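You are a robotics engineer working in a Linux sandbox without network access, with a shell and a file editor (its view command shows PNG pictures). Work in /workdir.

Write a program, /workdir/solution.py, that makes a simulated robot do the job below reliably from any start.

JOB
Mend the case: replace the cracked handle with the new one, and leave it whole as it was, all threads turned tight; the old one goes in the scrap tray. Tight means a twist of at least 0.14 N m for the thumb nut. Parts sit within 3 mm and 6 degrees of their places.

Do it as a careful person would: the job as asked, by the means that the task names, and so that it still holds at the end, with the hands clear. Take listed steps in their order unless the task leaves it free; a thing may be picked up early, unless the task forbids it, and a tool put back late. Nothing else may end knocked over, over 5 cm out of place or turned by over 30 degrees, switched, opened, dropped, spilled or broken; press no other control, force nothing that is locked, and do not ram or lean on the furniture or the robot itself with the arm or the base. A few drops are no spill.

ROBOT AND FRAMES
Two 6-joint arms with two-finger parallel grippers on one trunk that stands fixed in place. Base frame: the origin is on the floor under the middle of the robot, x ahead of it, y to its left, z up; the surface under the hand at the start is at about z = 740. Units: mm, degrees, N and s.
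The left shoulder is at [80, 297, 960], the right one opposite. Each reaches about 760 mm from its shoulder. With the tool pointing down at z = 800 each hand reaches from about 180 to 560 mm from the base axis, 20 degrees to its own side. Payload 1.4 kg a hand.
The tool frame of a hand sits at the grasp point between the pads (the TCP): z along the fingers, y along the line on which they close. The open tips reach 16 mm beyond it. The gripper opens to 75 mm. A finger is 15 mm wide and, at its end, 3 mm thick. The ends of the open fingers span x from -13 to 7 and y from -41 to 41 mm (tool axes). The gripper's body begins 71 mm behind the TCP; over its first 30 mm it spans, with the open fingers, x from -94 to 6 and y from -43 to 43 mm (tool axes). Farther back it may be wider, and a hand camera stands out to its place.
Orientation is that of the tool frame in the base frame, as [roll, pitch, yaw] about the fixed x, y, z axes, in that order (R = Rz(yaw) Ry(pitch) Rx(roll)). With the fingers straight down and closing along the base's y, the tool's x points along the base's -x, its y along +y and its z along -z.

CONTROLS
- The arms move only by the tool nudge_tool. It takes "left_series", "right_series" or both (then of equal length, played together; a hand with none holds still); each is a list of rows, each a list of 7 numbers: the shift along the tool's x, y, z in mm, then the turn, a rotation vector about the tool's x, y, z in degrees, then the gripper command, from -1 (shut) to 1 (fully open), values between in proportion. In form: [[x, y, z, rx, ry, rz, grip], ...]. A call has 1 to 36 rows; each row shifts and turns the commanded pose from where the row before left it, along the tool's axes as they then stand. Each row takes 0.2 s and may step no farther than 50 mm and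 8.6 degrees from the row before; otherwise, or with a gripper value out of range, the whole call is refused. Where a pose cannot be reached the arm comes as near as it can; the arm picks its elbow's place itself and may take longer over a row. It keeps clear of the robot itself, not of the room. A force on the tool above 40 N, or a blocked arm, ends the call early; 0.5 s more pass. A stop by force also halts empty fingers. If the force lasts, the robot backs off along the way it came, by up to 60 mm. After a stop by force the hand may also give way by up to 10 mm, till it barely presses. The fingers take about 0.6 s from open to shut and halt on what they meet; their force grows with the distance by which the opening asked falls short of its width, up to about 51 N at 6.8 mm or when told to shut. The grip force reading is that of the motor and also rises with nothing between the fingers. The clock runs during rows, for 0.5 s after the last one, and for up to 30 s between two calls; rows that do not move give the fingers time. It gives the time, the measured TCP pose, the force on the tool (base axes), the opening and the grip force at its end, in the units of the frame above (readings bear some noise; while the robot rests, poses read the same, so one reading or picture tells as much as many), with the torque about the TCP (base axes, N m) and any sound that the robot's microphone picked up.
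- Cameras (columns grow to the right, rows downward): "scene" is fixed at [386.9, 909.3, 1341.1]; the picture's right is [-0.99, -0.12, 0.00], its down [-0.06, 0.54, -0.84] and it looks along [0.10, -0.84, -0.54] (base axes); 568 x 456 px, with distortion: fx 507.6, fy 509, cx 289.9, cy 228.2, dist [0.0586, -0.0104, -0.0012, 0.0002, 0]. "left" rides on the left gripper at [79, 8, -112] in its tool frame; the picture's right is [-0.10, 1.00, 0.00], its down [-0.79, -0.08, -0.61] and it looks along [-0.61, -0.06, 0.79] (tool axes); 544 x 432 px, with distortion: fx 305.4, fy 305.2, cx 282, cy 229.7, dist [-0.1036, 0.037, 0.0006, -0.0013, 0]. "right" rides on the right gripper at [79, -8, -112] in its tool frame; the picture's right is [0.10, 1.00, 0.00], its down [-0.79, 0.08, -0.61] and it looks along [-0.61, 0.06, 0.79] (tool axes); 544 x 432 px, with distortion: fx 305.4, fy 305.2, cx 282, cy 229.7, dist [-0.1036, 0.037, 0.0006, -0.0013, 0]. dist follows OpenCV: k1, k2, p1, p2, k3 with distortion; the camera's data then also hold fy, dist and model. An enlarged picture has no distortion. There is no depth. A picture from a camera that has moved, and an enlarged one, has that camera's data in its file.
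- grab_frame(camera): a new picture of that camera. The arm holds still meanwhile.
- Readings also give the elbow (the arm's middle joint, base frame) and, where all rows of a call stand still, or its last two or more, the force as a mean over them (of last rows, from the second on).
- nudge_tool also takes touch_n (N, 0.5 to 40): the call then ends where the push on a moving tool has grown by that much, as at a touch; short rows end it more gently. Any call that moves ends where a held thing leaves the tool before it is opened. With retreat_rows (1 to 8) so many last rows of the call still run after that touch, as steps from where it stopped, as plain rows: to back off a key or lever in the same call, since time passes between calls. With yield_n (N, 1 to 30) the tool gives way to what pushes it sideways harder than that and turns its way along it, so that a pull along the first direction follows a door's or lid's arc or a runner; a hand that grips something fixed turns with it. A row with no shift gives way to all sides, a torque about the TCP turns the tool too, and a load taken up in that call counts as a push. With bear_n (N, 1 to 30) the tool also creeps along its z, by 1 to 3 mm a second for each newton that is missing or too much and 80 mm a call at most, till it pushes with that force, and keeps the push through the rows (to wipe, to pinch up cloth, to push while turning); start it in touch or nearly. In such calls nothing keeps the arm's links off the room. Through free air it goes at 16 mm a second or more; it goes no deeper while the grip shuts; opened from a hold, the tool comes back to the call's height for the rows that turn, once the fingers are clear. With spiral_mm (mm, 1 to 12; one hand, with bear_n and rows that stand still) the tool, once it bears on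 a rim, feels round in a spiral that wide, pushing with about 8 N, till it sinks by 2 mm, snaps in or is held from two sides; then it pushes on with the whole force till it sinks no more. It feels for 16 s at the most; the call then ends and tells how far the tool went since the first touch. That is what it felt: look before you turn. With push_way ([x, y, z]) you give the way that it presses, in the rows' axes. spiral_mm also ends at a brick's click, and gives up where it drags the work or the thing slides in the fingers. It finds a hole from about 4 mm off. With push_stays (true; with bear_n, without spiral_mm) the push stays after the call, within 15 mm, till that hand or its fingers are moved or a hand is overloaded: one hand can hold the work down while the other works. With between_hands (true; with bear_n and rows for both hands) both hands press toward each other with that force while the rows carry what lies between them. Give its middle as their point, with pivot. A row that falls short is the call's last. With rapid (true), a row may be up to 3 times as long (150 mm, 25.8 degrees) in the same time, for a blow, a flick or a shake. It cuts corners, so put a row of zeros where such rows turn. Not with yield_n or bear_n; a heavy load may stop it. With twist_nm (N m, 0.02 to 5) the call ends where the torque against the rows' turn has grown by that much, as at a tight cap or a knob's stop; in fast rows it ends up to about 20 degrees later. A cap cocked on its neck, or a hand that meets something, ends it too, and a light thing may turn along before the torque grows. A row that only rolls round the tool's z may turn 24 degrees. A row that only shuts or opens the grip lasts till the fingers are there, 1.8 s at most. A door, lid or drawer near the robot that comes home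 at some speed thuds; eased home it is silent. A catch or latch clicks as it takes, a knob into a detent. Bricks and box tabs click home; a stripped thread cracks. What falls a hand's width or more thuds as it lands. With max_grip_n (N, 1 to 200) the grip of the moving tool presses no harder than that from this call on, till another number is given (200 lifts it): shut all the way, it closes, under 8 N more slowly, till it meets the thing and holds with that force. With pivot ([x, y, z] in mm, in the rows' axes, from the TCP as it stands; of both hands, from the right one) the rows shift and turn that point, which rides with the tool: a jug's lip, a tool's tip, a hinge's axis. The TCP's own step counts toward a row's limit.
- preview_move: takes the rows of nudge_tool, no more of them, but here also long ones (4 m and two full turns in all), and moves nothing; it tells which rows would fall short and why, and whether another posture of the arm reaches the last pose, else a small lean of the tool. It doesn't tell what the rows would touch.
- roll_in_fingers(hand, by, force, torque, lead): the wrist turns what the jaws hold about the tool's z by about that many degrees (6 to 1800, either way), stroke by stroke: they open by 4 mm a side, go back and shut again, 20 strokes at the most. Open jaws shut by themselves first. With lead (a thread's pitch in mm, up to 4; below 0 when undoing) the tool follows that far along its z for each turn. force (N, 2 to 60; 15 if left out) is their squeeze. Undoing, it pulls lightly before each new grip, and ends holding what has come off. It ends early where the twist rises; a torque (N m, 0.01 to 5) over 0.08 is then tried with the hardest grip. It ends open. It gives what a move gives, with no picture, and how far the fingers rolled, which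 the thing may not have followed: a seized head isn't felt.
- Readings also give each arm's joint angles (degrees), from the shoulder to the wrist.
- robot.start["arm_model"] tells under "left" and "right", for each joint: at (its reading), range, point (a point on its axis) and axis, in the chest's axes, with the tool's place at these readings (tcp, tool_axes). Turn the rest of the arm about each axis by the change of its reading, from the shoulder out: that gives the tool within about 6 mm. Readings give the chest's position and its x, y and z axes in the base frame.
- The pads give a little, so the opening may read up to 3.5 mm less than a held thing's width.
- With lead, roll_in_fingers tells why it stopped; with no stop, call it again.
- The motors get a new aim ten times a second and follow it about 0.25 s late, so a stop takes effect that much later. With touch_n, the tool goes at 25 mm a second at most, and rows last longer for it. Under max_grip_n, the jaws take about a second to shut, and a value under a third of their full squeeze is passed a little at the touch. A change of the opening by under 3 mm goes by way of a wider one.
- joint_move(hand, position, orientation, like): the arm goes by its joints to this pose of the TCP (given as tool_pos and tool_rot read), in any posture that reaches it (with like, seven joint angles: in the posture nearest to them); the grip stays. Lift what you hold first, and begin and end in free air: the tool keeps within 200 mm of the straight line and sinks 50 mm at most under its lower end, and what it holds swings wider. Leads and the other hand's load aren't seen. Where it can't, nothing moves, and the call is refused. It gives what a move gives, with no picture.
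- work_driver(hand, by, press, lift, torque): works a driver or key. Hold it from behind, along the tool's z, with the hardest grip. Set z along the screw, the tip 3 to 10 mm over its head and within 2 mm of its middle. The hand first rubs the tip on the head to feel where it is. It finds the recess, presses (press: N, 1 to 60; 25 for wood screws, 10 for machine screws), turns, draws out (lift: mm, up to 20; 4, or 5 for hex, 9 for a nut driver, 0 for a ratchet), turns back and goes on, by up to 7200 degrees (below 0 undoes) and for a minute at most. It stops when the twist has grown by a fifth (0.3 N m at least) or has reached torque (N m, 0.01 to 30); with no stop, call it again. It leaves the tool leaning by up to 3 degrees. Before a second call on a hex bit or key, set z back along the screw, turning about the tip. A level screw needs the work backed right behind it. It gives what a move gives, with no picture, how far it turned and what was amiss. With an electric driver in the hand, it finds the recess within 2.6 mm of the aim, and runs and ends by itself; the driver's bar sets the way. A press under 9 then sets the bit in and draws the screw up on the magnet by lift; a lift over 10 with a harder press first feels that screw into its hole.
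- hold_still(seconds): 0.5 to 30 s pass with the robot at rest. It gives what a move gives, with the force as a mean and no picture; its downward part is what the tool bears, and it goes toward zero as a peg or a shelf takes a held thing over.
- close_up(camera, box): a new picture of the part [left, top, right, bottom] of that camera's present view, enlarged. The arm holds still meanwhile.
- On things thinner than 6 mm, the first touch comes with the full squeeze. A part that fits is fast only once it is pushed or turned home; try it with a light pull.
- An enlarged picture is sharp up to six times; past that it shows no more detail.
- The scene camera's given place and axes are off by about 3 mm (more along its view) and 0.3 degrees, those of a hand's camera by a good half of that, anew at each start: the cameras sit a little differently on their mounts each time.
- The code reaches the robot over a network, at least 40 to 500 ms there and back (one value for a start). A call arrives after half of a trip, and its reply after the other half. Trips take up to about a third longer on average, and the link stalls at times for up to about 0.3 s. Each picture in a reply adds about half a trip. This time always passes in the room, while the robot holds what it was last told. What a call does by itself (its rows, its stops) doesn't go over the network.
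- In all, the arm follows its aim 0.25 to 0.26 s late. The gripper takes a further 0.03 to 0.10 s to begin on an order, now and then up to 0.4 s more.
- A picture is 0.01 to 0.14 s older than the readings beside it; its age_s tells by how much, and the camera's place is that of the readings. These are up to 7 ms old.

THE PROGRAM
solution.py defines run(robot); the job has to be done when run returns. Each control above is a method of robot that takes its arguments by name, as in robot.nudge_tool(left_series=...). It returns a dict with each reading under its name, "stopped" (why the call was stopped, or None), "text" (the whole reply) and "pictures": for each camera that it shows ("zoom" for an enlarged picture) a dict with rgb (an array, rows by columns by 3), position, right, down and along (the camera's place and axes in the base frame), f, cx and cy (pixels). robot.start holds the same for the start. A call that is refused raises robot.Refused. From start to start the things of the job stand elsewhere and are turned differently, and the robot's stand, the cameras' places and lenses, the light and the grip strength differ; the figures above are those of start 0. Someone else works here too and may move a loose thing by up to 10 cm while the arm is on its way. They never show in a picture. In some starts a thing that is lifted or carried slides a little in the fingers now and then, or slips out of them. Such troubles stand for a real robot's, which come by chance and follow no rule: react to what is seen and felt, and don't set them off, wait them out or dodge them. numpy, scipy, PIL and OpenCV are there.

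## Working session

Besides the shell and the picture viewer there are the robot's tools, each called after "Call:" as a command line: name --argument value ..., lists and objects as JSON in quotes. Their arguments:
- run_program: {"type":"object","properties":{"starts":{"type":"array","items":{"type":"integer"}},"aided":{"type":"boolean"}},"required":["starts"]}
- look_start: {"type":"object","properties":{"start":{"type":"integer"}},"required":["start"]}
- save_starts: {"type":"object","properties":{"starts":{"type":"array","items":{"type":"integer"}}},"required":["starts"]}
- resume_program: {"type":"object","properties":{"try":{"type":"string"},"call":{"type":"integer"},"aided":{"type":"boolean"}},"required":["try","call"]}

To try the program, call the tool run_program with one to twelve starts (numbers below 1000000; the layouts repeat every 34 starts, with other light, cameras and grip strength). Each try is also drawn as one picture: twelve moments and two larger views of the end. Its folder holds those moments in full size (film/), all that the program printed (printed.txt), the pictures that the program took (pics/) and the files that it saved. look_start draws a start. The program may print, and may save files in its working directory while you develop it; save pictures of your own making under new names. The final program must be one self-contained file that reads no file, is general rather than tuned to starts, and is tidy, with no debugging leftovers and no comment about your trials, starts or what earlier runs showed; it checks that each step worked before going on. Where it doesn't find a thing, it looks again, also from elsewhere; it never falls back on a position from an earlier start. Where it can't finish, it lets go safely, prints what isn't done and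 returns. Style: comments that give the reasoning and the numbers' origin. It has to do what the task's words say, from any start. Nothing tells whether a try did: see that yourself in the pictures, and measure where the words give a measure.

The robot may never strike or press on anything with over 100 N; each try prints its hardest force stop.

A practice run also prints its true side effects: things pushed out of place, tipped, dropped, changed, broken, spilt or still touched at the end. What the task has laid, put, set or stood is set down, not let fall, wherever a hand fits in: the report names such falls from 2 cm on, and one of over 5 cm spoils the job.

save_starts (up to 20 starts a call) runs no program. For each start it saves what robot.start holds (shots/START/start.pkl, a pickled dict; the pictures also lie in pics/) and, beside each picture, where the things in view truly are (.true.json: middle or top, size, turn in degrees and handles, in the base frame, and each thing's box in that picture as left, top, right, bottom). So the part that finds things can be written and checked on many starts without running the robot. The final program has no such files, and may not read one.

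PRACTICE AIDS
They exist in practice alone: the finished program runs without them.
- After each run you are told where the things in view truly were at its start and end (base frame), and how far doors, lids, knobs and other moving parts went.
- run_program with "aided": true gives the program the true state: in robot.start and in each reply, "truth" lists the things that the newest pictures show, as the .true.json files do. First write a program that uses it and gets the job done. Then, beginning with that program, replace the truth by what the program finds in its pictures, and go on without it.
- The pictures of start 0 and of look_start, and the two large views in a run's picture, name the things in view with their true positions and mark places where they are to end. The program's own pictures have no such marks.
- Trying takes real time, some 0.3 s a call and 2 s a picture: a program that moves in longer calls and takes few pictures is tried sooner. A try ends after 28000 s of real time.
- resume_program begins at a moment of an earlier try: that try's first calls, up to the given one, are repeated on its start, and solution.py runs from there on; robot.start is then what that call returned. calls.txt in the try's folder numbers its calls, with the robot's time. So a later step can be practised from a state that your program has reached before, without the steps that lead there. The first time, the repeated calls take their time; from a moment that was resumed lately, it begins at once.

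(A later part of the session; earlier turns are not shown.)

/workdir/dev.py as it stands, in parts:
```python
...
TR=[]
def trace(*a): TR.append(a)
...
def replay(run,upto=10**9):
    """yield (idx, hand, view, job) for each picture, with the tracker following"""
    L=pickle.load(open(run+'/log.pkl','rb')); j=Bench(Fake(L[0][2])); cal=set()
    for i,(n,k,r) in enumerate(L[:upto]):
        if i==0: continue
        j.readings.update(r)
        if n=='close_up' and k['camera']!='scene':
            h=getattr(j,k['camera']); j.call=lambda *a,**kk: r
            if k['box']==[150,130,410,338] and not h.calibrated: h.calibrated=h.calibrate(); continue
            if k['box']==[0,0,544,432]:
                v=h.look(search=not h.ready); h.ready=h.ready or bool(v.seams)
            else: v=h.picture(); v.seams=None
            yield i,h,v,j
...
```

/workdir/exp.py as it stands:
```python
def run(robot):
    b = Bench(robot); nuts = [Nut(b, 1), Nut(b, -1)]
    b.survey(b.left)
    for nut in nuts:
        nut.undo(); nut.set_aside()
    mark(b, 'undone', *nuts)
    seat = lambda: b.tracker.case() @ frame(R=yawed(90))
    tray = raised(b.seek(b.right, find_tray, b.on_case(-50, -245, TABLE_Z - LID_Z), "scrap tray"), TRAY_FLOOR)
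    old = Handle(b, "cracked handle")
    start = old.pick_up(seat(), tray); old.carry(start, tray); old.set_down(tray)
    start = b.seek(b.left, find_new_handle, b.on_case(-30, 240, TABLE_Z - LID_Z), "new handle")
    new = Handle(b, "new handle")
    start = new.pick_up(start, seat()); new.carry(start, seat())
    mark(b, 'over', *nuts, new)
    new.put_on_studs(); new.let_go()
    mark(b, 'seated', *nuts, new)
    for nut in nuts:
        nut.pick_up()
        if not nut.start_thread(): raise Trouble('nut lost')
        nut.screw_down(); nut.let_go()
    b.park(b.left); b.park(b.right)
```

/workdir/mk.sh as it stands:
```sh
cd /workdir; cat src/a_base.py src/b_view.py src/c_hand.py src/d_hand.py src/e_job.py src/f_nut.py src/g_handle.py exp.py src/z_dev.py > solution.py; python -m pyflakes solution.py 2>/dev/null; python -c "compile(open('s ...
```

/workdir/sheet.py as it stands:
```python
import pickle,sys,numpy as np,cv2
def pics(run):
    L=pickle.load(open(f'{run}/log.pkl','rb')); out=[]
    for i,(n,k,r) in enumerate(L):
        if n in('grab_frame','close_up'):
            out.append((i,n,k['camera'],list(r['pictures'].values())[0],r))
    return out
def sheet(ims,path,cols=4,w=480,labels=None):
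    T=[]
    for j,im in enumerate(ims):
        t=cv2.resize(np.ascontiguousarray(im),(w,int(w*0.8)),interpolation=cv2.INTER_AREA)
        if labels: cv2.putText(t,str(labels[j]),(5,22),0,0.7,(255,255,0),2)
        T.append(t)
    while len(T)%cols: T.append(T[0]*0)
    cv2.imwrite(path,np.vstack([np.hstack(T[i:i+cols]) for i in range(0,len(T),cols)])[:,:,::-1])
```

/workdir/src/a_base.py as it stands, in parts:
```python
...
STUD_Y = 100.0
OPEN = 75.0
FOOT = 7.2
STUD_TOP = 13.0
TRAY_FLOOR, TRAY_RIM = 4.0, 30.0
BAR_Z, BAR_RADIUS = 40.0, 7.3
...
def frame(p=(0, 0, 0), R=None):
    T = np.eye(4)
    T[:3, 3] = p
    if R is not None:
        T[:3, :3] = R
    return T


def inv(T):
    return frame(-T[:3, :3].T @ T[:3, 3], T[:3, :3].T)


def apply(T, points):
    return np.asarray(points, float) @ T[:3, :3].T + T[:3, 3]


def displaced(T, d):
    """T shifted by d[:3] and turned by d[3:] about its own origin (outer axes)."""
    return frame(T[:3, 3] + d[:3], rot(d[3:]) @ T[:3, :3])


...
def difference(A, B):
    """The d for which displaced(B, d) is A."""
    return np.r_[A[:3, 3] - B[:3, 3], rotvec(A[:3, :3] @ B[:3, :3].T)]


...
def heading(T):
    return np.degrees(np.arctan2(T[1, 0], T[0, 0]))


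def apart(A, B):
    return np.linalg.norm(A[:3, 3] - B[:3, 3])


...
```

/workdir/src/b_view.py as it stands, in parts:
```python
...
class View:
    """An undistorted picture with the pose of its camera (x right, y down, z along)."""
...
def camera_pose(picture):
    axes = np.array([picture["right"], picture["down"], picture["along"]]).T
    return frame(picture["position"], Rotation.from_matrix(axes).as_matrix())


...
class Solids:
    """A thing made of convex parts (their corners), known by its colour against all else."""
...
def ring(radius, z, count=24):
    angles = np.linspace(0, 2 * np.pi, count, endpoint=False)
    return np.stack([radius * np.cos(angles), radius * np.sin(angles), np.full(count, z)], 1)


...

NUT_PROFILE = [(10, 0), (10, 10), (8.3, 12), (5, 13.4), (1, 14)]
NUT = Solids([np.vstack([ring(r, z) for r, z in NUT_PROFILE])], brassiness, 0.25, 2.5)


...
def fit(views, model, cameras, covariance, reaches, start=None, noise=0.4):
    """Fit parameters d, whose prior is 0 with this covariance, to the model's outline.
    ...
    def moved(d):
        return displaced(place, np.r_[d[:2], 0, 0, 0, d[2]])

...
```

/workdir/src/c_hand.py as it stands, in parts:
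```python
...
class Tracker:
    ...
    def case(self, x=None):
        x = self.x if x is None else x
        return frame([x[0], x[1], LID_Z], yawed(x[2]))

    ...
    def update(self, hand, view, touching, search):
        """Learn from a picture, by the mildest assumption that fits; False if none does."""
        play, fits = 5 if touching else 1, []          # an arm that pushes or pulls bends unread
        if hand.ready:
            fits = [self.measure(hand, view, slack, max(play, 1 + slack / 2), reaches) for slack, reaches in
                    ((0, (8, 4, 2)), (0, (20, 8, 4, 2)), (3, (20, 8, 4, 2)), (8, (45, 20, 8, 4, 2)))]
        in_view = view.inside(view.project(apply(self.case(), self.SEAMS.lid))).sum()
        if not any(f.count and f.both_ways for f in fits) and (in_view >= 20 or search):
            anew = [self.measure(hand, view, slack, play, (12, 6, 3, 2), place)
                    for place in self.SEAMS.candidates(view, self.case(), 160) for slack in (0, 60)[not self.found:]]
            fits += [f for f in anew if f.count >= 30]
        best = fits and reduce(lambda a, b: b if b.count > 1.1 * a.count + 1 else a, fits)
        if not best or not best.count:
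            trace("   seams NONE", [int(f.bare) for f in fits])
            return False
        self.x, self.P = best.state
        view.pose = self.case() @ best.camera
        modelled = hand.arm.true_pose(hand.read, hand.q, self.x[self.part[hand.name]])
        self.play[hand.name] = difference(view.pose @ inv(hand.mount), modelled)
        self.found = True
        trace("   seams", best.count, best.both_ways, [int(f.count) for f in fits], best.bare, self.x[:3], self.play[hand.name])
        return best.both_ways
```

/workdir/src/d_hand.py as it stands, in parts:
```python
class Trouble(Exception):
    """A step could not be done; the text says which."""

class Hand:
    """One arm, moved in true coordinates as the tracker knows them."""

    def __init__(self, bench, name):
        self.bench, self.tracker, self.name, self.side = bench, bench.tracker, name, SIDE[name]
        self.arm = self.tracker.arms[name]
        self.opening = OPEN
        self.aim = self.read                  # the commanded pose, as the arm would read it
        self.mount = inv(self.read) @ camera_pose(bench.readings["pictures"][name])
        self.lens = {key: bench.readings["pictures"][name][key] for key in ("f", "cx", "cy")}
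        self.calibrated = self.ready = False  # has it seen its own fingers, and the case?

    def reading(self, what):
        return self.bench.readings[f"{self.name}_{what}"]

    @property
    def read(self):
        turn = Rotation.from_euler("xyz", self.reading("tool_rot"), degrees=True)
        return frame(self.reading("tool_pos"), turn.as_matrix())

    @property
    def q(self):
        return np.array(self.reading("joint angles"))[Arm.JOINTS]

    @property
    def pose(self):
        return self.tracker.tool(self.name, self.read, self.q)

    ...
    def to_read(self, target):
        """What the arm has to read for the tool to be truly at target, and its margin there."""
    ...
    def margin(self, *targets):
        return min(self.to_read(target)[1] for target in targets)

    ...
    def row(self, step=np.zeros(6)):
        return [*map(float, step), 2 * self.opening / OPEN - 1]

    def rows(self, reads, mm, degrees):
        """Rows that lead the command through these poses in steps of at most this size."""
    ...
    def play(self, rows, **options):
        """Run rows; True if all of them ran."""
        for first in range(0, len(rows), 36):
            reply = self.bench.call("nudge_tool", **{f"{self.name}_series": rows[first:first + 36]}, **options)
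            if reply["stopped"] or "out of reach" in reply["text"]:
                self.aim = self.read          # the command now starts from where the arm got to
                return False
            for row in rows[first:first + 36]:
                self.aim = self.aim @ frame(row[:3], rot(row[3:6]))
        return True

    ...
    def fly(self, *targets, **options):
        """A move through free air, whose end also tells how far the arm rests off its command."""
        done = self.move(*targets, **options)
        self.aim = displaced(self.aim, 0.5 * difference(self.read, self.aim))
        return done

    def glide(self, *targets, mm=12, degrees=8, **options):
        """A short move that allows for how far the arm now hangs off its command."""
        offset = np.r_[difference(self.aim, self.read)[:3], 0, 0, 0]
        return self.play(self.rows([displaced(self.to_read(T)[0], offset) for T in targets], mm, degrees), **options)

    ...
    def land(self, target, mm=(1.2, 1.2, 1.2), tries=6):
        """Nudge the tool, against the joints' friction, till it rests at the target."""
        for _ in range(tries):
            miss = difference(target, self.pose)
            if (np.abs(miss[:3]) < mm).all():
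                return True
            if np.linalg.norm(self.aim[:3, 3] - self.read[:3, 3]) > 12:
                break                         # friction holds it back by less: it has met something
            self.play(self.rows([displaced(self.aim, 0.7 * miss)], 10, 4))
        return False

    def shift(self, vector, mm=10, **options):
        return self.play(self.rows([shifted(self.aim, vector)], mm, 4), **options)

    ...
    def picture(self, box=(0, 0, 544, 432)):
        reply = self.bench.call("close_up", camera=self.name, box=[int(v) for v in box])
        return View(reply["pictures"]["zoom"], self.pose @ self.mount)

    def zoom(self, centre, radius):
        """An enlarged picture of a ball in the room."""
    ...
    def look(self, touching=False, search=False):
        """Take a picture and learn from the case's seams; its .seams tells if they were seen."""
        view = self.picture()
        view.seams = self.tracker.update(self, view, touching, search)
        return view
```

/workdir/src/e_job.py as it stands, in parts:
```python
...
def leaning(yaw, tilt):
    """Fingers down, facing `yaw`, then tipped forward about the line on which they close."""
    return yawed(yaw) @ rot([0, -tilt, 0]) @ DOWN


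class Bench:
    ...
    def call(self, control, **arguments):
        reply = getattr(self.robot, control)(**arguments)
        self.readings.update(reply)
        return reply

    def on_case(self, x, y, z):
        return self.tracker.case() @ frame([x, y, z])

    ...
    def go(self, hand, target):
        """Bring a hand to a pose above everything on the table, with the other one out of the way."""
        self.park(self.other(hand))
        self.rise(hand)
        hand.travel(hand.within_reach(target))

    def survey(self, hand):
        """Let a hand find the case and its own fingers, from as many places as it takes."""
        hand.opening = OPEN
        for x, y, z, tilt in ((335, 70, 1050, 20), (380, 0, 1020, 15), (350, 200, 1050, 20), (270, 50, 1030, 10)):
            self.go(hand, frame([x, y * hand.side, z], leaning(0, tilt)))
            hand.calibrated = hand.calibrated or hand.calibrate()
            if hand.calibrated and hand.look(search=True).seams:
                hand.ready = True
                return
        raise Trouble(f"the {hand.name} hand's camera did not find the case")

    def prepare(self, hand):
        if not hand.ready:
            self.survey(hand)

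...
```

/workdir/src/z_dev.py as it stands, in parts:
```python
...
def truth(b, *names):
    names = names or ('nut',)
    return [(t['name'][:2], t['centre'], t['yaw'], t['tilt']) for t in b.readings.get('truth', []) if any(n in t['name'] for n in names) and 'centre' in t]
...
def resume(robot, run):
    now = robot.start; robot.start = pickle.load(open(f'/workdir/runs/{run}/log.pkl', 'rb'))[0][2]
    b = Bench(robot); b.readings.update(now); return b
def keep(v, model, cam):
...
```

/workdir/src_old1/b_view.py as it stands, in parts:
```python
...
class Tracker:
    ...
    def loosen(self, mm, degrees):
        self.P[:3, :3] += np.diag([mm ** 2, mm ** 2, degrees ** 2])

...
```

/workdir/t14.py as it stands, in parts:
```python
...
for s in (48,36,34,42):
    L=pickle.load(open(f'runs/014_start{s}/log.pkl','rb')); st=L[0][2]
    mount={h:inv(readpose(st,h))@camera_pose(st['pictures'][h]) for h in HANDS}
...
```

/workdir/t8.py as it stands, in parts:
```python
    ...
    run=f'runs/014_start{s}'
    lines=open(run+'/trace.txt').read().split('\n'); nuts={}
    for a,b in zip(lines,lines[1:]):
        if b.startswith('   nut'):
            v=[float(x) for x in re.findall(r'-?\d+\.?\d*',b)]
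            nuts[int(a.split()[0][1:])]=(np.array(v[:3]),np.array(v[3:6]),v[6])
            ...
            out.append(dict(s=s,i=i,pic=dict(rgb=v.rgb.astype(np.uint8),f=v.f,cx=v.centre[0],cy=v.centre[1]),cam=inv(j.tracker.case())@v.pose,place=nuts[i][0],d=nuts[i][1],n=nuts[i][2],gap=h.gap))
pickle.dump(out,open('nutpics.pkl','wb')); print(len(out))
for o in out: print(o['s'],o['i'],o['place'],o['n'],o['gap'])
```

```bash
cd /workdir && python - <<'E'
import re
def sub(f,a,b,n=1):
    s=open(f).read(); assert s.count(a)>=1,(f,a); open(f,'w').write(s.replace(a,b) if n==0 else s.replace(a,b,n))
f='src/d_hand.py'
sub(f,'''        self.opening = OPEN
        self.aim = self.read                  # the commanded pose, as the arm would read it
        self.mount = inv(self.read) @ camera_pose(bench.readings["pictures"][name])
''','''        self.opening = OPEN
        self.refresh()
        self.aim = self.read                  # the commanded pose, as the arm would read it
        self.mount = self.stated_mount = inv(self.read) @ camera_pose(bench.readings["pictures"][name])
''')
sub(f,'''    @property
    def read(self):
        turn = Rotation.from_euler("xyz", self.reading("tool_rot"), degrees=True)
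        return frame(self.reading("tool_pos"), turn.as_matrix())
''','''    def refresh(self):
        turn = Rotation.from_euler("xyz", self.reading("tool_rot"), degrees=True)
        self.read = frame(self.reading("tool_pos"), turn.as_matrix())
''')
sub(f,'''        reply = self.bench.call("close_up", camera=self.name, box=[int(v) for v in box])
        return View(reply["pictures"]["zoom"], self.pose @ self.mount)
''','''        picture = self.bench.call("close_up", camera=self.name, box=[int(v) for v in box])["pictures"]["zoom"]
        # The arm settles by a few mm after a move; the picture's data hold the newest reading.
        self.read = camera_pose(picture) @ inv(self.stated_mount)
        return View(picture, self.pose @ self.mount)
''')
sub(f,'''            self.play(self.rows([displaced(self.aim, 0.7 * miss)], 10, 4))
        return False''','''            self.play(self.rows([displaced(self.aim, 0.7 * miss)], 10, 4) + [self.row()])
        return False''')
sub(f,'''its .seams tells if they were seen."""''','''its .seams tells in how many directions they ran."""''')
f='src/e_job.py'
sub(f,'''        self.readings.update(reply)
''','''        self.readings.update(reply)
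        for hand in (self.left, self.right):
            if f"{hand.name}_tool_pos" in reply:
                hand.refresh()
''')
sub(f,'hand.look(search=True).seams:','hand.look(search=True).seams == 2:')
f='src/c_hand.py'
sub(f,'''            return False
        self.x''','''            return 0
        self.x''')
sub(f,'return best.both_ways','return 1 + best.both_ways')
sub(f,'by the mildest assumption that fits; False if none does.','by the mildest assumption that fits; how many ways the seams seen ran.')
f='dev.py'
sub(f,'''        j.readings.update(r)
''','''        j.readings.update(r)
        if n!='close_up': j.left.refresh(); j.right.refresh()
''')
sub(f,'h.ready or bool(v.seams)','h.ready or v.seams==2')
E
cat > t15.py <<'E'
from dev import *
from multiprocessing import Pool
import re
def job(s):
    run=f'runs/014_start{s}'; out=[]; pl=[]
    lines=open(run+'/trace.txt').read().split('\n'); nuts={}
    for a,b in zip(lines,lines[1:]):
        if b.startswith('   nut'):
            v=[float(x) for x in re.findall(r'-?\d+\.?\d*',b)]
            nuts[int(a.split()[0][1:])]=(np.array(v[:3]),np.array(v[3:6]),v[6])
    for i,h,v,j in replay(run):
        if i in nuts:
            tr=[t['centre'] for t in j.readings.get('truth',[]) if 'nut' in t['name']]
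            out.append(dict(s=s,i=i,pic=dict(rgb=v.rgb.astype(np.uint8),f=v.f,cx=v.centre[0],cy=v.centre[1]),cam=inv(j.tracker.case())@v.pose,place=nuts[i][0],d=nuts[i][1],n=nuts[i][2],gap=h.gap,tr=tr))
        elif v.seams: pl.append(np.r_[j.tracker.play[h.name],h.gap])
    pl=np.array(pl); print(s,'play sd',pl[pl[:,6]>25,:6].std(0),'none',sum(1 for t in TR if 'NONE' in t[0]))
    return out
with Pool(2) as p: R=sum(p.map(job,(36,48,34,42)),[])
pickle.dump(R,open('nutpics.pkl','wb'))
E
OMP_NUM_THREADS=1 python t15.py
cat > t9.py <<'E'
from dev import *
D=pickle.load(open('nutpics.pkl','rb'))
def model(r,hc=10.3):
    return Solids([np.vstack([ring(a,z,48) for a,z in [(r,0),(r,hc),(8.3,12),(5,13.4),(1,14)]])],brassiness,0.25,2.0)
M=model(10.15)
for o in D:
    v=View(o['pic'],o['cam']); pl=o['place']
    d,_,found=fit([v],M,lambda d:[frame(-pl-d)@v.pose],np.diag([5,5,5])**2.,(30,12,6),noise=1.5)
    print(o['s'],o['i'],o['gap'],pl+d,len(found),[round(t[2]-845.8,1) for t in o['tr']])
E
python t9.py
```

```text
36 10 33.4 [-0.29 99.02  5.4 ] 48 [7.2, 7.2]
36 79 18.4 [ -1.19 101.51  20.96] 37 [22.2, 7.2]
36 84 18.4 [-39.31  99.25   3.08] 40 [3.2, 7.2]
36 90 33.5 [-39.12  99.14   0.79] 55 [1.2, 7.2]
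36 101 33.9 [  0.17 -99.74   7.16] 56 [1.2, 7.2]
36 169 18.7 [  1.84 -98.82  22.42] 33 [1.2, 23.2]
36 174 18.7 [-40.36 -98.2    7.23] 37 [1.2, 8.2]
36 181 33.7 [-39.53 -98.91  -0.11] 49 [1.2, 1.2]
36 244 33.8 [-39.17  99.23   0.95] 57 [1.2, 1.2]
36 253 18.4 [  1.29 102.18  24.89] 23 [27.2, 1.2]
36 269 33.7 [-0.11 99.53 12.71] 32 [12.2, 1.2]
36 275 33.7 [-0.09 99.45 12.75] 32 [12.2, 1.2]
36 281 33.7 [-0.07 99.35 12.8 ] 34 [12.2, 1.2]
36 293 33.8 [-0.1  99.62 12.13] 35 [12.2, 1.2]
36 304 33.6 [-0.04 99.72 11.47] 38 [11.2, 1.2]
36 310 33.6 [-0.07 99.67 11.48] 38 [11.2, 1.2]
36 321 33.9 [-0.13 99.63 10.77] 38 [11.2, 1.2]
36 335 33.9 [-0.1  99.71  9.68] 37 [10.2, 1.2]
36 350 33.9 [-0.12 99.82  8.64] 34 [9.2, 1.2]
36 355 33.9 [-0.77 99.26  8.35] 33 [9.2, 1.2]
36 361 33.9 [-0.07 99.46  8.38] 33 [9.2, 1.2]
48 10 34.1 [-0.29 98.85  5.22] 45 [7.2, 7.2]
48 60 18.6 [ -2.36 101.21  20.42] 34 [21.2, 7.2]
48 65 18.6 [-42.43 102.15   4.38] 39 [5.2, 7.2]
48 71 34.1 [-41.32 102.16   0.59] 49 [1.2, 7.2]
48 82 33.7 [ -0.23 -99.34   7.11] 48 [1.2, 7.2]
48 145 34.0 [ -0.5  -99.48  10.34] 44 [1.2, 10.2]
48 154 33.9 [  -2.37 -100.92    7.29] 50 [1.2, 10.2]
34 10 34.1 [  0.1  100.7    6.87] 49 [7.2, 7.2]
34 83 18.7 [ -1.36 102.26  25.01] 32 [26.2, 7.2]
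34 88 18.7 [-39.98 102.39   4.78] 38 [5.2, 7.2]
34 94 33.8 [-39.36 102.93   1.03] 49 [1.2, 7.2]
34 101 33.8 [  0.31 -99.23   7.59] 54 [1.2, 7.2]
34 107 33.8 [  0.36 -99.6    7.64] 58 [1.2, 7.2]
34 114 33.8 [  0.1  -99.87   7.36] 55 [1.2, 7.2]
42 10 33.9 [-0.01 99.5   6.56] 52 [7.2, 7.2]
42 79 18.7 [ -2.15 101.2   22.36] 38 [23.2, 7.2]
42 84 18.7 [-42.62  99.48   5.01] 39 [6.2, 7.2]
42 91 33.8 [-40.9   97.73   0.78] 58 [1.2, 7.2]
42 102 33.2 [   0.22 -100.2     6.6 ] 57 [1.2, 7.2]
42 164 18.9 [  -0.28 -101.28   19.58] 37 [1.2, 20.2]
42 166 18.9 [  -0.2  -101.33   19.76] 38 [1.2, 20.2]
42 170 33.5 [ -42. -100.    0.] 0 [1.2, 13.2]
```

```bash
cd /workdir && python - <<'E'
def sub(f,a,b,n=1):
    s=open(f).read(); assert s.count(a)>=1,(f,a); open(f,'w').write(s.replace(a,b) if n==0 else s.replace(a,b,n))
sub('src/b_view.py','''NUT_PROFILE = [(10, 0), (10, 10), (8.3, 12), (5, 13.4), (1, 14)]
NUT = Solids([np.vstack([ring(r, z) for r, z in NUT_PROFILE])], brassiness, 0.25, 2.5)
''','''NUT_PROFILE = [(10.13, 0), (10.13, 10.3), (8.3, 12), (5, 13.4), (1, 14)]      # radius over the knurls, height
NUT = Solids([np.vstack([ring(r, z, 48) for r, z in NUT_PROFILE])], brassiness, 0.25, 2)
''')
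sub('src/a_base.py','STUD_TOP = 13.0','STUD_TOP = 13.0\nLID_TOP = 0.8')
E
cat > src/f_nut.py <<'E'


# ---------------------------------------------------------------- the thumb nuts

def nut_grip(yaw, tilt):
    """The tool's pose for holding a nut, seen from the middle of the nut's underside."""
    # The nut's axis crosses the fingertips' edge (z 16) a little inside its lower corner
    # (x 7), and that corner stays 1.5 mm above the nut's underside.
    inset = 7 - tilt / 10
    return frame([0, 0, 1.5 + inset * np.sin(np.radians(tilt))], leaning(yaw, tilt)) @ frame([inset - 7, 0, -16])


class Nut:
    """The work on one thumb nut.

    Places are those of its underside, in the lid's frame.  A `turn` says how the hand
    faces within the span that it can swing through: from 0 to 1 is the way that undoes.
    """
    GAP = 34.0                                # 7 mm clear of the nut on either side
    STEP = 13.0                               # degrees a row; the arm keeps to the arc at this pace
    CLEAR = STUD_TOP + 10                     # the height at which it is carried

    def __init__(self, bench, side):
        self.bench, self.side = bench, side
        self.name = "left thumb nut" if side > 0 else "right thumb nut"
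        self.stud = np.array([0, side * STUD_Y, 0])
        self.place = self.on_stud(FOOT)
        self.hand = self.tilt = self.first_yaw = self.span = self.held = None

    def plan(self):
        """Choose the hand, the tilt and the span of yaw that give the longest strokes."""
        bench, best = self.bench, (-np.inf,)
        for hand in (bench.left, bench.right):
            x, y = bench.on_case(*self.stud)[:2, 3] - hand.arm.points[0, :2]
            ahead = np.degrees(np.arctan2(y, x)) - heading(bench.tracker.case())
            for tilt in (10, 15, 20, 25, 30, 35):
                def reaches(yaw):
                    grip = nut_grip(yaw, tilt)
                    return hand.margin(*[bench.on_case(0, self.stud[1], z) @ grip for z in (FOOT, FOOT + 20)]) > 6

                back, on = (10 * len(list(takewhile(reaches, ahead + sense * np.arange(10, 101, 10)))) for sense in (-1, 1))
                merit = back + on - 2 * tilt + 25 * (hand.side == self.side) - 40 * (tilt > 30)
                if merit > best[0] and back + on >= 40:
                    best = merit, hand, tilt, ahead - back, back + on
        if len(best) == 1:
            raise Trouble(f"the {self.name} is out of reach")
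        self.hand, self.tilt, self.first_yaw, self.span = best[1:]
        trace(">> plan", self.name, self.hand.name, best[2:])

    def tool(self, place, turn):
        return self.bench.on_case(*place) @ nut_grip(self.first_yaw + turn * self.span, self.tilt)

    def turn(self):
        """How the hand faces now."""
        closing = (inv(self.bench.tracker.case()) @ self.hand.pose)[:3, 1]
        yaw = np.degrees(np.arctan2(-closing[0], closing[1]))
        return ((yaw - self.first_yaw + 90) % 360 - 90) / self.span

    def on_stud(self, height):
        return self.stud + [0, 0, height]

    def gripped(self):
        return 16 < self.hand.gap < 22        # 20 mm across, less what the pads give

    def note_hold(self, place):
        """The fingers are about to shut, or have shut, on the nut at `place`; they centre it."""
        self.held = apply(inv(self.hand.pose) @ self.bench.tracker.case(), place) * [1, 0, 1]

    def in_fingers(self):
        """Where the held nut is now."""
        return apply(inv(self.bench.tracker.case()) @ self.hand.pose, self.held)

    def see(self, place, across, up):
        """Where an upright nut stands that is expected within so many mm of `place`, or None."""
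        case = self.bench.tracker.case()
        view = self.hand.zoom(apply(case, place + [0, 0, 7]), 22)
        camera = inv(case) @ view.pose

        def cameras(d):                       # mirrorings blur its size, and so its distance, by 1 %
            return [frame((camera[:3, 3] - place - d[:3]) * (1 + d[3] / 100), camera[:3, :3])]

        d, _, found = fit([view], NUT, cameras, np.diag([across, across, up, 1]) ** 2.0, (40, 20, 10, 5), noise=1.5)
        trace("   nut", place + d[:3], d, len(found))
        return place + d[:3] if len(found) >= 16 else None      # of some 58 pieces of outline

    def hover(self, place):
        """Choose the hand and bring it, open, above a place; anew if the case has been moved."""
        bench = self.bench
        for _ in range(4):
            planned = bench.tracker.case()
            self.plan()
            bench.prepare(self.hand)
            self.hand.opening = self.GAP
            bench.go(self.hand, self.tool([place[0], place[1], 75], 0.5))
            if self.hand.look().seams < 2:
                bench.survey(self.hand)
            elif apart(planned, bench.tracker.case()) < 20:
                return
        raise Trouble(f"no clear view of the case above the {self.name}")

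    def straddle(self, place, turn, across, up):
        """Bring the open fingers down round the nut expected at `place`; where it truly is."""
        for attempt in range(4):
            if attempt:
                self.hover(place)
            hand = self.hand
            hand.fly(self.tool(place + [0, 0, 22], turn))
            seen = self.see(place, across, up) if hand.look().seams else None
            if seen is not None:
                hand.land(self.tool(seen + [0, 0, 20], turn), mm=(2.5, 2.5, 4), tries=3)
                hand.fly(self.tool(seen, turn), mm=8)
                if self.settle(seen, turn):
                    return seen
            elif attempt:
                raise Lost(f"the {self.name} is not where it should be")
        raise Trouble(f"the fingers did not get round the {self.name}")

    def settle(self, place, turn):
        """With the open fingers round the nut: look, and set them right; False if they stay off."""
        hand = self.hand
        self.bench.tracker.loosen(0.3, 0.1)   # turning a nut may drag the case a little
        if not hand.look().seams:
            return False
        target = self.tool(place, turn)
        hand.land(target, mm=(2.5, 2.5, 2), tries=4)
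        miss = difference(hand.pose, target)
        # Too high, the tips slide off the knurls; too low, they meet the handle's foot.
        return np.linalg.norm(miss[:2]) < 4 and -2 - max(place[2] - FOOT, 0) < miss[2] < 3

    def arc(self, start, end, height, climb=0.0, step=STEP, **options):
        """Set the grip, then swing round the stud from one turn to another."""
        hand, count = self.hand, int(abs(end - start) * self.span / step) + 1
        reads = [hand.to_read(self.tool(self.on_stud(height + climb * k), start + (end - start) * k))[0]
                 for k in np.arange(1, count + 1) / count]
        return hand.play([hand.row()] + hand.rows(reads, 30, step + 0.5), rapid=step > 8, **options)

    def regrip(self, turn, height):
        """Let go, swing back for the next stroke and set the fingers round the nut again; its height."""
        self.hand.opening = self.GAP
        if self.arc(self.turn(), turn, height + 1.5) and self.settle(self.on_stud(height), turn):
            return height
        self.hand.shift([0, 0, 20])
        return self.find_on_stud(turn, height)

    def find_on_stud(self, turn, height):
        return float(np.clip(self.straddle(self.on_stud(height), turn, 1, 3)[2], FOOT, STUD_TOP))

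    def comes_off(self):
        """Pull lightly (some 7 N) on the held nut and see whether it follows."""
        hand = self.hand
        hand.look(touching=True)
        start, aim = self.in_fingers()[2], hand.aim
        for pull in (14, 6):
            hand.shift([0, 0, pull], mm=7)
            hand.look(touching=True)
            rise = self.in_fingers()[2] - start
            trace(">> pull", pull, rise, hand.gap)
            if not 2.5 < rise < 6:            # an engaged nut gives under 2 mm
                break
        if rise > 4.5 and self.gripped():
            return True
        hand.play(hand.rows([aim], 7, 4))
        return False

    def undo(self):
        """Turn the nut off its stud; it ends in the fingers."""
        self.hover(self.stud)
        height = self.find_on_stud(0, self.place[2])
        for _ in range(int(12 * 360 / self.span)):
            hand, climb = self.hand, self.span / 360
            self.place = self.on_stud(height)
            self.note_hold(self.place)
            hand.opening = 0
            turned = self.arc(0, 1, height, climb, max_grip_n=200) and self.gripped()
            trace(">> undo", height, turned, hand.gap, truth(self.bench))
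            if turned:
                height = min(height + climb, STUD_TOP)
                if height > STUD_TOP - 0.8 and self.comes_off():
                    return
                height = self.regrip(0, height)
            else:
                self.let_go()
                height = self.find_on_stud(0, height)
        raise Trouble(f"the {self.name} does not come off")

    def measure_held(self):
        """See how the nut sits in the fingers."""
        hand = self.hand
        if not self.gripped():
            raise Lost(f"the {self.name} slipped out of the fingers")
        hand.look()
        seen = self.see(self.in_fingers(), 1.5, 2)
        if seen is not None:
            self.held = apply(inv(hand.pose) @ self.bench.tracker.case(), seen)
        trace(">> nut held", self.held, self.in_fingers(), truth(self.bench))

    def carrying(self, place, turn):
        """The tool's pose that has the held nut at `place`."""
        R = self.tool(place, turn)[:3, :3]
        return frame(self.bench.on_case(*place)[:3, 3] - R @ self.held, R)

    def swing(self, place, start, end):
        """Poses that turn the held nut, at one place, from one turn to another."""
        return [self.carrying(place, turn) for turn in np.linspace(start, end, int(abs(end - start) * self.span / 7.5) + 2)[1:]]

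    def carry(self, place, turn):
        """Lift the held nut clear of the stud, and take it above a place."""
        hand, above, start = self.hand, [place[0], place[1], self.CLEAR], self.turn()
        for _ in range(4):
            lack = self.CLEAR - self.in_fingers()[2]
            if lack < 2:
                break
            hand.shift([0, 0, lack + 1], mm=7)
        hand.glide(self.carrying(above, start), *self.swing(above, start, turn))

    def set_aside(self):
        """Stand the held nut on the lid, between the handle's foot and the front seam."""
        hand, spot = self.hand, self.stud + [-42, 0, LID_TOP]
        self.carry(spot, 0.5)
        self.measure_held()
        hand.fly(self.carrying(spot + [0, 0, 7], 0.5), mm=8)
        hand.land(self.carrying(spot + [0, 0, 5], 0.5), mm=(3, 3, 2), tries=3)
        hand.shift([0, 0, LID_TOP - 5 - self.in_fingers()[2]], mm=4)
        hand.shift([0, 0, 3])
        self.let_go()
        hand.look()
        self.place = self.see(spot, 4, 0.5)
        trace(">> parked", self.place, truth(self.bench))
        if self.place is None:
            raise Lost(f"the {self.name} does not stand where it was put")

    def pick_up(self):
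        self.hover(self.place)
        for _ in range(3):
            place = self.straddle(self.place, 0.5, 3, 0.5)
            self.hand.grip(0, max_grip_n=200)
            if self.gripped():
                return self.note_hold(place)
            self.let_go()
        raise Trouble(f"the fingers did not get hold of the {self.name}")

    def start_thread(self):
        """Set the held nut on its stud and turn it on by a stroke."""
        hand = self.hand
        # Its place in the fingers is least sure along the camera's view, the tool's x.
        for aside in (0, 0, 1.5, -1.5, 3, -3, 0):
            self.carry(self.stud, 1)
            self.measure_held()
            self.held = self.held + [aside, 0, 0]
            hand.land(self.carrying(self.on_stud(STUD_TOP + 4), 1), mm=(0.9, 0.9, 2))
            trace(">> over", self.in_fingers(), truth(self.bench))
            # 6 mm of command past the stud's end press with about 3 N.
            hand.shift([0, 0, STUD_TOP - 6 - self.in_fingers()[2]], mm=4)
            hand.glide(*self.swing(self.on_stud(STUD_TOP), 1, 0), twist_nm=0.15)
            hand.shift([0, 0, 6])
            if not self.comes_off() and self.gripped():
                return
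        raise Trouble(f"the {self.name} does not take its thread")

    def screw_down(self):
        """Turn the started nut down stroke by stroke, and then tight."""
        height, idle = STUD_TOP - self.span / 360, []
        for _ in range(int(14 * 360 / self.span)):
            height = self.regrip(1, height)
            hand = self.hand
            self.place = self.on_stud(height)
            hand.opening = 0
            done = self.arc(1, 0, height, -self.span / 360, twist_nm=0.2, max_grip_n=33)
            trace(">> screw", height, done, self.turn(), hand.gap, hand.reading("moment"), truth(self.bench))
            if not self.gripped():
                continue
            height = max(height - (1 - self.turn()) * self.span / 360, FOOT)
            if done and height > FOOT:
                idle.append(hand.reading("moment")[2])
                continue
            height = self.regrip(0.7, height)
            seen = self.see(self.on_stud(height), 0.7, 2)
            height = height if seen is None else max(seen[2], FOOT)
            if height < FOOT + 1.5 and self.tighten(np.median(idle or [0])):
                return
        raise Trouble(f"the {self.name} did not get tight")

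    def tighten(self, idle):
        """Turn on slowly with a grip that slips at about 0.35 N m; True if the nut held against it."""
        hand, twists = self.hand, []
        hand.grip(0, max_grip_n=33)
        for _ in range(3):
            self.arc(self.turn(), self.turn() - 14 / self.span, FOOT, step=4)
            twists.append(hand.reading("moment")[2])
        trace(">> tighten", idle, twists, hand.gap, truth(self.bench))
        return self.gripped() and np.median(twists) - idle > 0.2

    def let_go(self):
        self.hand.grip(self.GAP)
        self.hand.shift([0, 0, 26])
E
python - <<'E'
def sub(f,a,b,n=1):
    s=open(f).read(); assert s.count(a)>=1,(f,a); open(f,'w').write(s.replace(a,b) if n==0 else s.replace(a,b,n))
sub('/workdir/src/d_hand.py','''class Hand:''','''class Lost(Trouble):
    """A thing is not where it was expected, and has to be looked for."""


class Hand:''')
sub('/workdir/exp.py',"        if not nut.start_thread(): raise Trouble('nut lost')\n","        nut.start_thread()\n")
E
sh mk.sh; cat exp.py
```

```text
def run(robot):
    b = Bench(robot); nuts = [Nut(b, 1), Nut(b, -1)]
    b.survey(b.left)
    for nut in nuts:
        nut.undo(); nut.set_aside()
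    mark(b, 'undone', *nuts)
    seat = lambda: b.tracker.case() @ frame(R=yawed(90))
    tray = raised(b.seek(b.right, find_tray, b.on_case(-50, -245, TABLE_Z - LID_Z), "scrap tray"), TRAY_FLOOR)
    old = Handle(b, "cracked handle")
    start = old.pick_up(seat(), tray); old.carry(start, tray); old.set_down(tray)
    start = b.seek(b.left, find_new_handle, b.on_case(-30, 240, TABLE_Z - LID_Z), "new handle")
    new = Handle(b, "new handle")
    start = new.pick_up(start, seat()); new.carry(start, seat())
    mark(b, 'over', *nuts, new)
    new.put_on_studs(); new.let_go()
    mark(b, 'seated', *nuts, new)
    for nut in nuts:
        nut.pick_up()
        nut.start_thread()
        nut.screw_down(); nut.let_go()
    b.park(b.left); b.park(b.right)
```

```bash
cd /workdir && python - <<'E'
def sub(f,a,b,n=1):
    s=open(f).read(); assert s.count(a)>=1,(f,a); open(f,'w').write(s.replace(a,b) if n==0 else s.replace(a,b,n))
sub('src/f_nut.py','''        for _ in range(3):
            self.arc(self.turn(), self.turn() - 14 / self.span, FOOT, step=4)
''','''        for degrees in (0, 14, 28):
            self.arc(1 - degrees / self.span, 1 - (degrees + 14) / self.span, FOOT, step=4)
''')
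sub('src/f_nut.py','self.regrip(0.7, height)','self.regrip(1, height)')
sub('src/z_dev.py','b.readings.update(now); return b','b.readings.update(now); b.left.refresh(); b.right.refresh(); return b')
E
sh mk.sh
```

```text
(no output)
```

Call:
run_program --starts '[36,48,34,42]' --aided true

```text
start 36: the program crashed; ended at 881 s after 448 calls; force stops 0; side effects: case nut0 is still touched; picture: runs/015_start36/film.png
truly, at the start (base frame, mm): handle middle [432.0, 291.0, 765.0], turned 4.0 degrees; thumb nut middle [415.0, 100.0, 853.0], turned -90.0 degrees; thumb nut middle [415.0, -100.0, 853.0], turned -90.0 degrees; cracked handle middle [415.0, 0.0, 865.0], turned -90.0 degrees; scrap tray top [365.0, -245.0, 744.0], turned -90.0 degrees; case middle [413.0, 0.0, 796.0], turned -90.0 degrees; scrap tray middle [365.0, -245.0, 755.0], turned -90.0 degrees; leather ring middle [305.0, -440.0, 746.0], turned -90.0 degrees; leather ring middle [385.0, -440.0, 746.0], turned -90.0 degrees; leaflet middle [676.0, -93.0, 873.0], turned -104.0 degrees; steel washer middle [465.0, -432.0, 744.0], turned -90.0 degrees
truly, at the end (base frame, mm): handle middle [413.0, 2.0, 865.0], turned -90.0 degrees; thumb nut middle [412.0, 101.0, 853.0], turned -80.0 degrees; thumb nut middle [373.0, -98.0, 847.0], turned -153.0 degrees; cracked handle middle [365.0, -243.0, 769.0], turned 180.0 degrees; scrap tray top [365.0, -245.0, 744.0], turned -90.0 degrees; case middle [412.0, 1.0, 796.0], turned -90.0 degrees; scrap tray middle [365.0, -245.0, 755.0], turned -90.0 degrees; leather ring middle [305.0, -440.0, 746.0], turned -90.0 degrees; leather ring middle [385.0, -440.0, 746.0], turned -90.0 degrees; leaflet middle [676.0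, -93.0, 873.0], turned -104.0 degrees; rubber end cap middle [290.0, -525.0, 759.0], turned -90.0 degrees; plug stand middle [290.0, -525.0, 748.0], turned -90.0 degrees; steel washer middle [465.0, -432.0, 744.0], turned -90.0 degrees; leather ring middle [370.0, -515.0, 746.0], turned -90.0 degrees; maul head middle [460.0, -515.0, 770.0], turned -90.0 degrees; maul core middle [415.0, -660.0, 850.0], turned -90.0 degrees
Traceback (most recent call last):
  File "solution.py", line 1300, in run
    try: _run(Spy(robot))
         ~~~~^^^^^^^^^^^^
  File "solution.py", line 1269, in run
    nut.screw_down(); nut.let_go()
    ~~~~~~~~~~~~~~^^
  File "solution.py", line 1060, in screw_down
    raise Trouble(f"the {self.name} did not get tight")
<run_path>.Trouble: the left thumb nut did not get tight

start 48: the program crashed; ended at 800 s after 520 calls; force stops 0; side effects: case nut0 is still touched; picture: runs/015_start48/film.png
truly, at the start (base frame, mm): handle middle [517.0, 345.0, 765.0], turned 139.0 degrees; thumb nut middle [515.0, 200.0, 853.0], turned -90.0 degrees; thumb nut middle [515.0, 0.0, 853.0], turned -90.0 degrees; cracked handle middle [515.0, 100.0, 865.0], turned -90.0 degrees; scrap tray top [465.0, -145.0, 744.0], turned -90.0 degrees; scrap tray middle [465.0, -145.0, 755.0], turned -90.0 degrees; case middle [513.0, 100.0, 796.0], turned -90.0 degrees; leather ring middle [405.0, -340.0, 746.0], turned -90.0 degrees; leather ring middle [485.0, -340.0, 746.0], turned -90.0 degrees; rubber end cap middle [390.0, -425.0, 759.0], turned -90.0 degrees; plug stand middle [390.0, -425.0, 748.0], turned -90.0 degrees
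truly, at the end (base frame, mm): handle middle [516.0, 103.0, 865.0], turned 90.0 degrees; thumb nut middle [517.0, 202.0, 853.0], turned -173.0 degrees; thumb nut middle [472.0, 1.0, 847.0], turned -102.0 degrees; cracked handle middle [475.0, -138.0, 769.0], turned -179.0 degrees; scrap tray top [465.0, -145.0, 744.0], turned -90.0 degrees; case middle [515.0, 102.0, 796.0], turned -90.0 degrees; leaflet middle [779.0, 161.0, 873.0], turned -85.0 degrees; leather ring middle [405.0, -340.0, 746.0], turned -90.0 degrees; rubber end cap middle [390.0, -425.0, 759.0], turned -90.0 degrees; plug stand middle [390.0, -425.0, 748.0], turned -90.0 degrees; leather ring middle [485.0, -340.0, 746.0], turned -90.0 degrees; scrap tray middle [465.0, -145.0, 755.0], turned -90.0 degrees; maul head middle [560.0, -415.0, 770.0], turned -90.0 degrees; steel washer middle [565.0, -332.0, 744.0], turned -90.0 degrees; maul core middle [515.0, -560.0, 850.0], turned -90.0 degrees
Traceback (most recent call last):
  File "solution.py", line 1300, in run
    try: _run(Spy(robot))
         ~~~~^^^^^^^^^^^^
  File "solution.py", line 1269, in run
    nut.screw_down(); nut.let_go()
    ~~~~~~~~~~~~~~^^
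  File "solution.py", line 1060, in screw_down
    raise Trouble(f"the {self.name} did not get tight")
<run_path>.Trouble: the left thumb nut did not get tight

start 34: the program crashed; ended at 769 s after 474 calls; force stops 0; side effects: case nut0 is still touched; picture: runs/015_start34/film.png
truly, at the start (base frame, mm): handle middle [548.0, 412.0, 765.0], turned 152.0 degrees; thumb nut middle [515.0, 250.0, 853.0], turned -90.0 degrees; thumb nut middle [515.0, 50.0, 853.0], turned -90.0 degrees; cracked handle middle [515.0, 150.0, 865.0], turned -90.0 degrees; scrap tray top [465.0, -95.0, 744.0], turned -90.0 degrees; scrap tray middle [465.0, -95.0, 755.0], turned -90.0 degrees; case middle [513.0, 150.0, 796.0], turned -90.0 degrees; leather ring middle [405.0, -290.0, 746.0], turned -90.0 degrees; leather ring middle [485.0, -290.0, 746.0], turned -90.0 degrees
truly, at the end (base frame, mm): handle middle [513.0, 151.0, 865.0], turned 90.0 degrees; thumb nut middle [513.0, 251.0, 853.0], turned 97.0 degrees; thumb nut middle [473.0, 49.0, 847.0], turned -78.0 degrees; cracked handle middle [467.0, -96.0, 769.0], turned 0.0 degrees; scrap tray top [465.0, -95.0, 744.0], turned -90.0 degrees; case middle [512.0, 151.0, 796.0], turned -90.0 degrees; rubber end cap middle [390.0, -375.0, 759.0], turned -90.0 degrees; leather ring middle [405.0, -290.0, 746.0], turned -90.0 degrees; plug stand middle [390.0, -375.0, 748.0], turned -90.0 degrees; leaflet middle [768.0, 74.0, 873.0], turned -101.0 degrees; leather ring middle [470.0, -365.0, 746.0], turned -90.0 degrees; leather ring middle [485.0, -290.0, 746.0], turned -90.0 degrees; scrap tray middle [465.0, -95.0, 755.0], turned -90.0 degrees; maul core middle [515.0, -510.0, 850.0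], turned -90.0 degrees; maul head middle [560.0, -365.0, 770.0], turned -90.0 degrees; steel washer middle [565.0, -282.0, 744.0], turned -90.0 degrees
Traceback (most recent call last):
  File "solution.py", line 1300, in run
    try: _run(Spy(robot))
         ~~~~^^^^^^^^^^^^
  File "solution.py", line 1269, in run
    nut.screw_down(); nut.let_go()
    ~~~~~~~~~~~~~~^^
  File "solution.py", line 1060, in screw_down
    raise Trouble(f"the {self.name} did not get tight")
<run_path>.Trouble: the left thumb nut did not get tight

start 42: the program crashed; ended at 755 s after 459 calls; force stops 0; side effects: case nut0 is still touched; picture: runs/015_start42/film.png
truly, at the start (base frame, mm): handle middle [452.0, 229.0, 765.0], turned -164.0 degrees; thumb nut middle [465.0, 50.0, 853.0], turned -90.0 degrees; thumb nut middle [465.0, -150.0, 853.0], turned -90.0 degrees; cracked handle middle [465.0, -50.0, 865.0], turned -90.0 degrees; scrap tray top [415.0, -295.0, 744.0], turned -90.0 degrees; case middle [464.0, -50.0, 796.0], turned -90.0 degrees; scrap tray middle [415.0, -295.0, 755.0], turned -90.0 degrees; leather ring middle [355.0, -490.0, 746.0], turned -90.0 degrees; leather ring middle [435.0, -490.0, 746.0], turned -90.0 degrees
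truly, at the end (base frame, mm): handle middle [463.0, -49.0, 865.0], turned 91.0 degrees; thumb nut middle [462.0, 52.0, 853.0], turned -89.0 degrees; thumb nut middle [423.0, -150.0, 847.0], turned -155.0 degrees; cracked handle middle [415.0, -293.0, 769.0], turned 180.0 degrees; scrap tray top [415.0, -295.0, 744.0], turned -90.0 degrees; case middle [462.0, -48.0, 796.0], turned -89.0 degrees; scrap tray middle [415.0, -295.0, 755.0], turned -90.0 degrees; leaflet middle [737.0, -132.0, 873.0], turned -91.0 degrees; leather ring middle [355.0, -490.0, 746.0], turned -90.0 degrees; leather ring middle [435.0, -490.0, 746.0], turned -90.0 degrees; rubber end cap middle [340.0, -575.0, 759.0], turned -90.0 degrees; plug stand middle [340.0, -575.0, 748.0], turned -90.0 degrees; steel washer middle [515.0, -482.0, 744.0], turned -90.0 degrees; leather ring middle [420.0, -565.0, 746.0], turned -90.0 degrees; maul head middle [510.0, -565.0, 770.0], turned -90.0 degrees
Traceback (most recent call last):
  File "solution.py", line 1300, in run
    try: _run(Spy(robot))
         ~~~~^^^^^^^^^^^^
  File "solution.py", line 1269, in run
    nut.screw_down(); nut.let_go()
    ~~~~~~~~~~~~~~^^
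  File "solution.py", line 1060, in screw_down
    raise Trouble(f"the {self.name} did not get tight")
<run_path>.Trouble: the left thumb nut did not get tight
```

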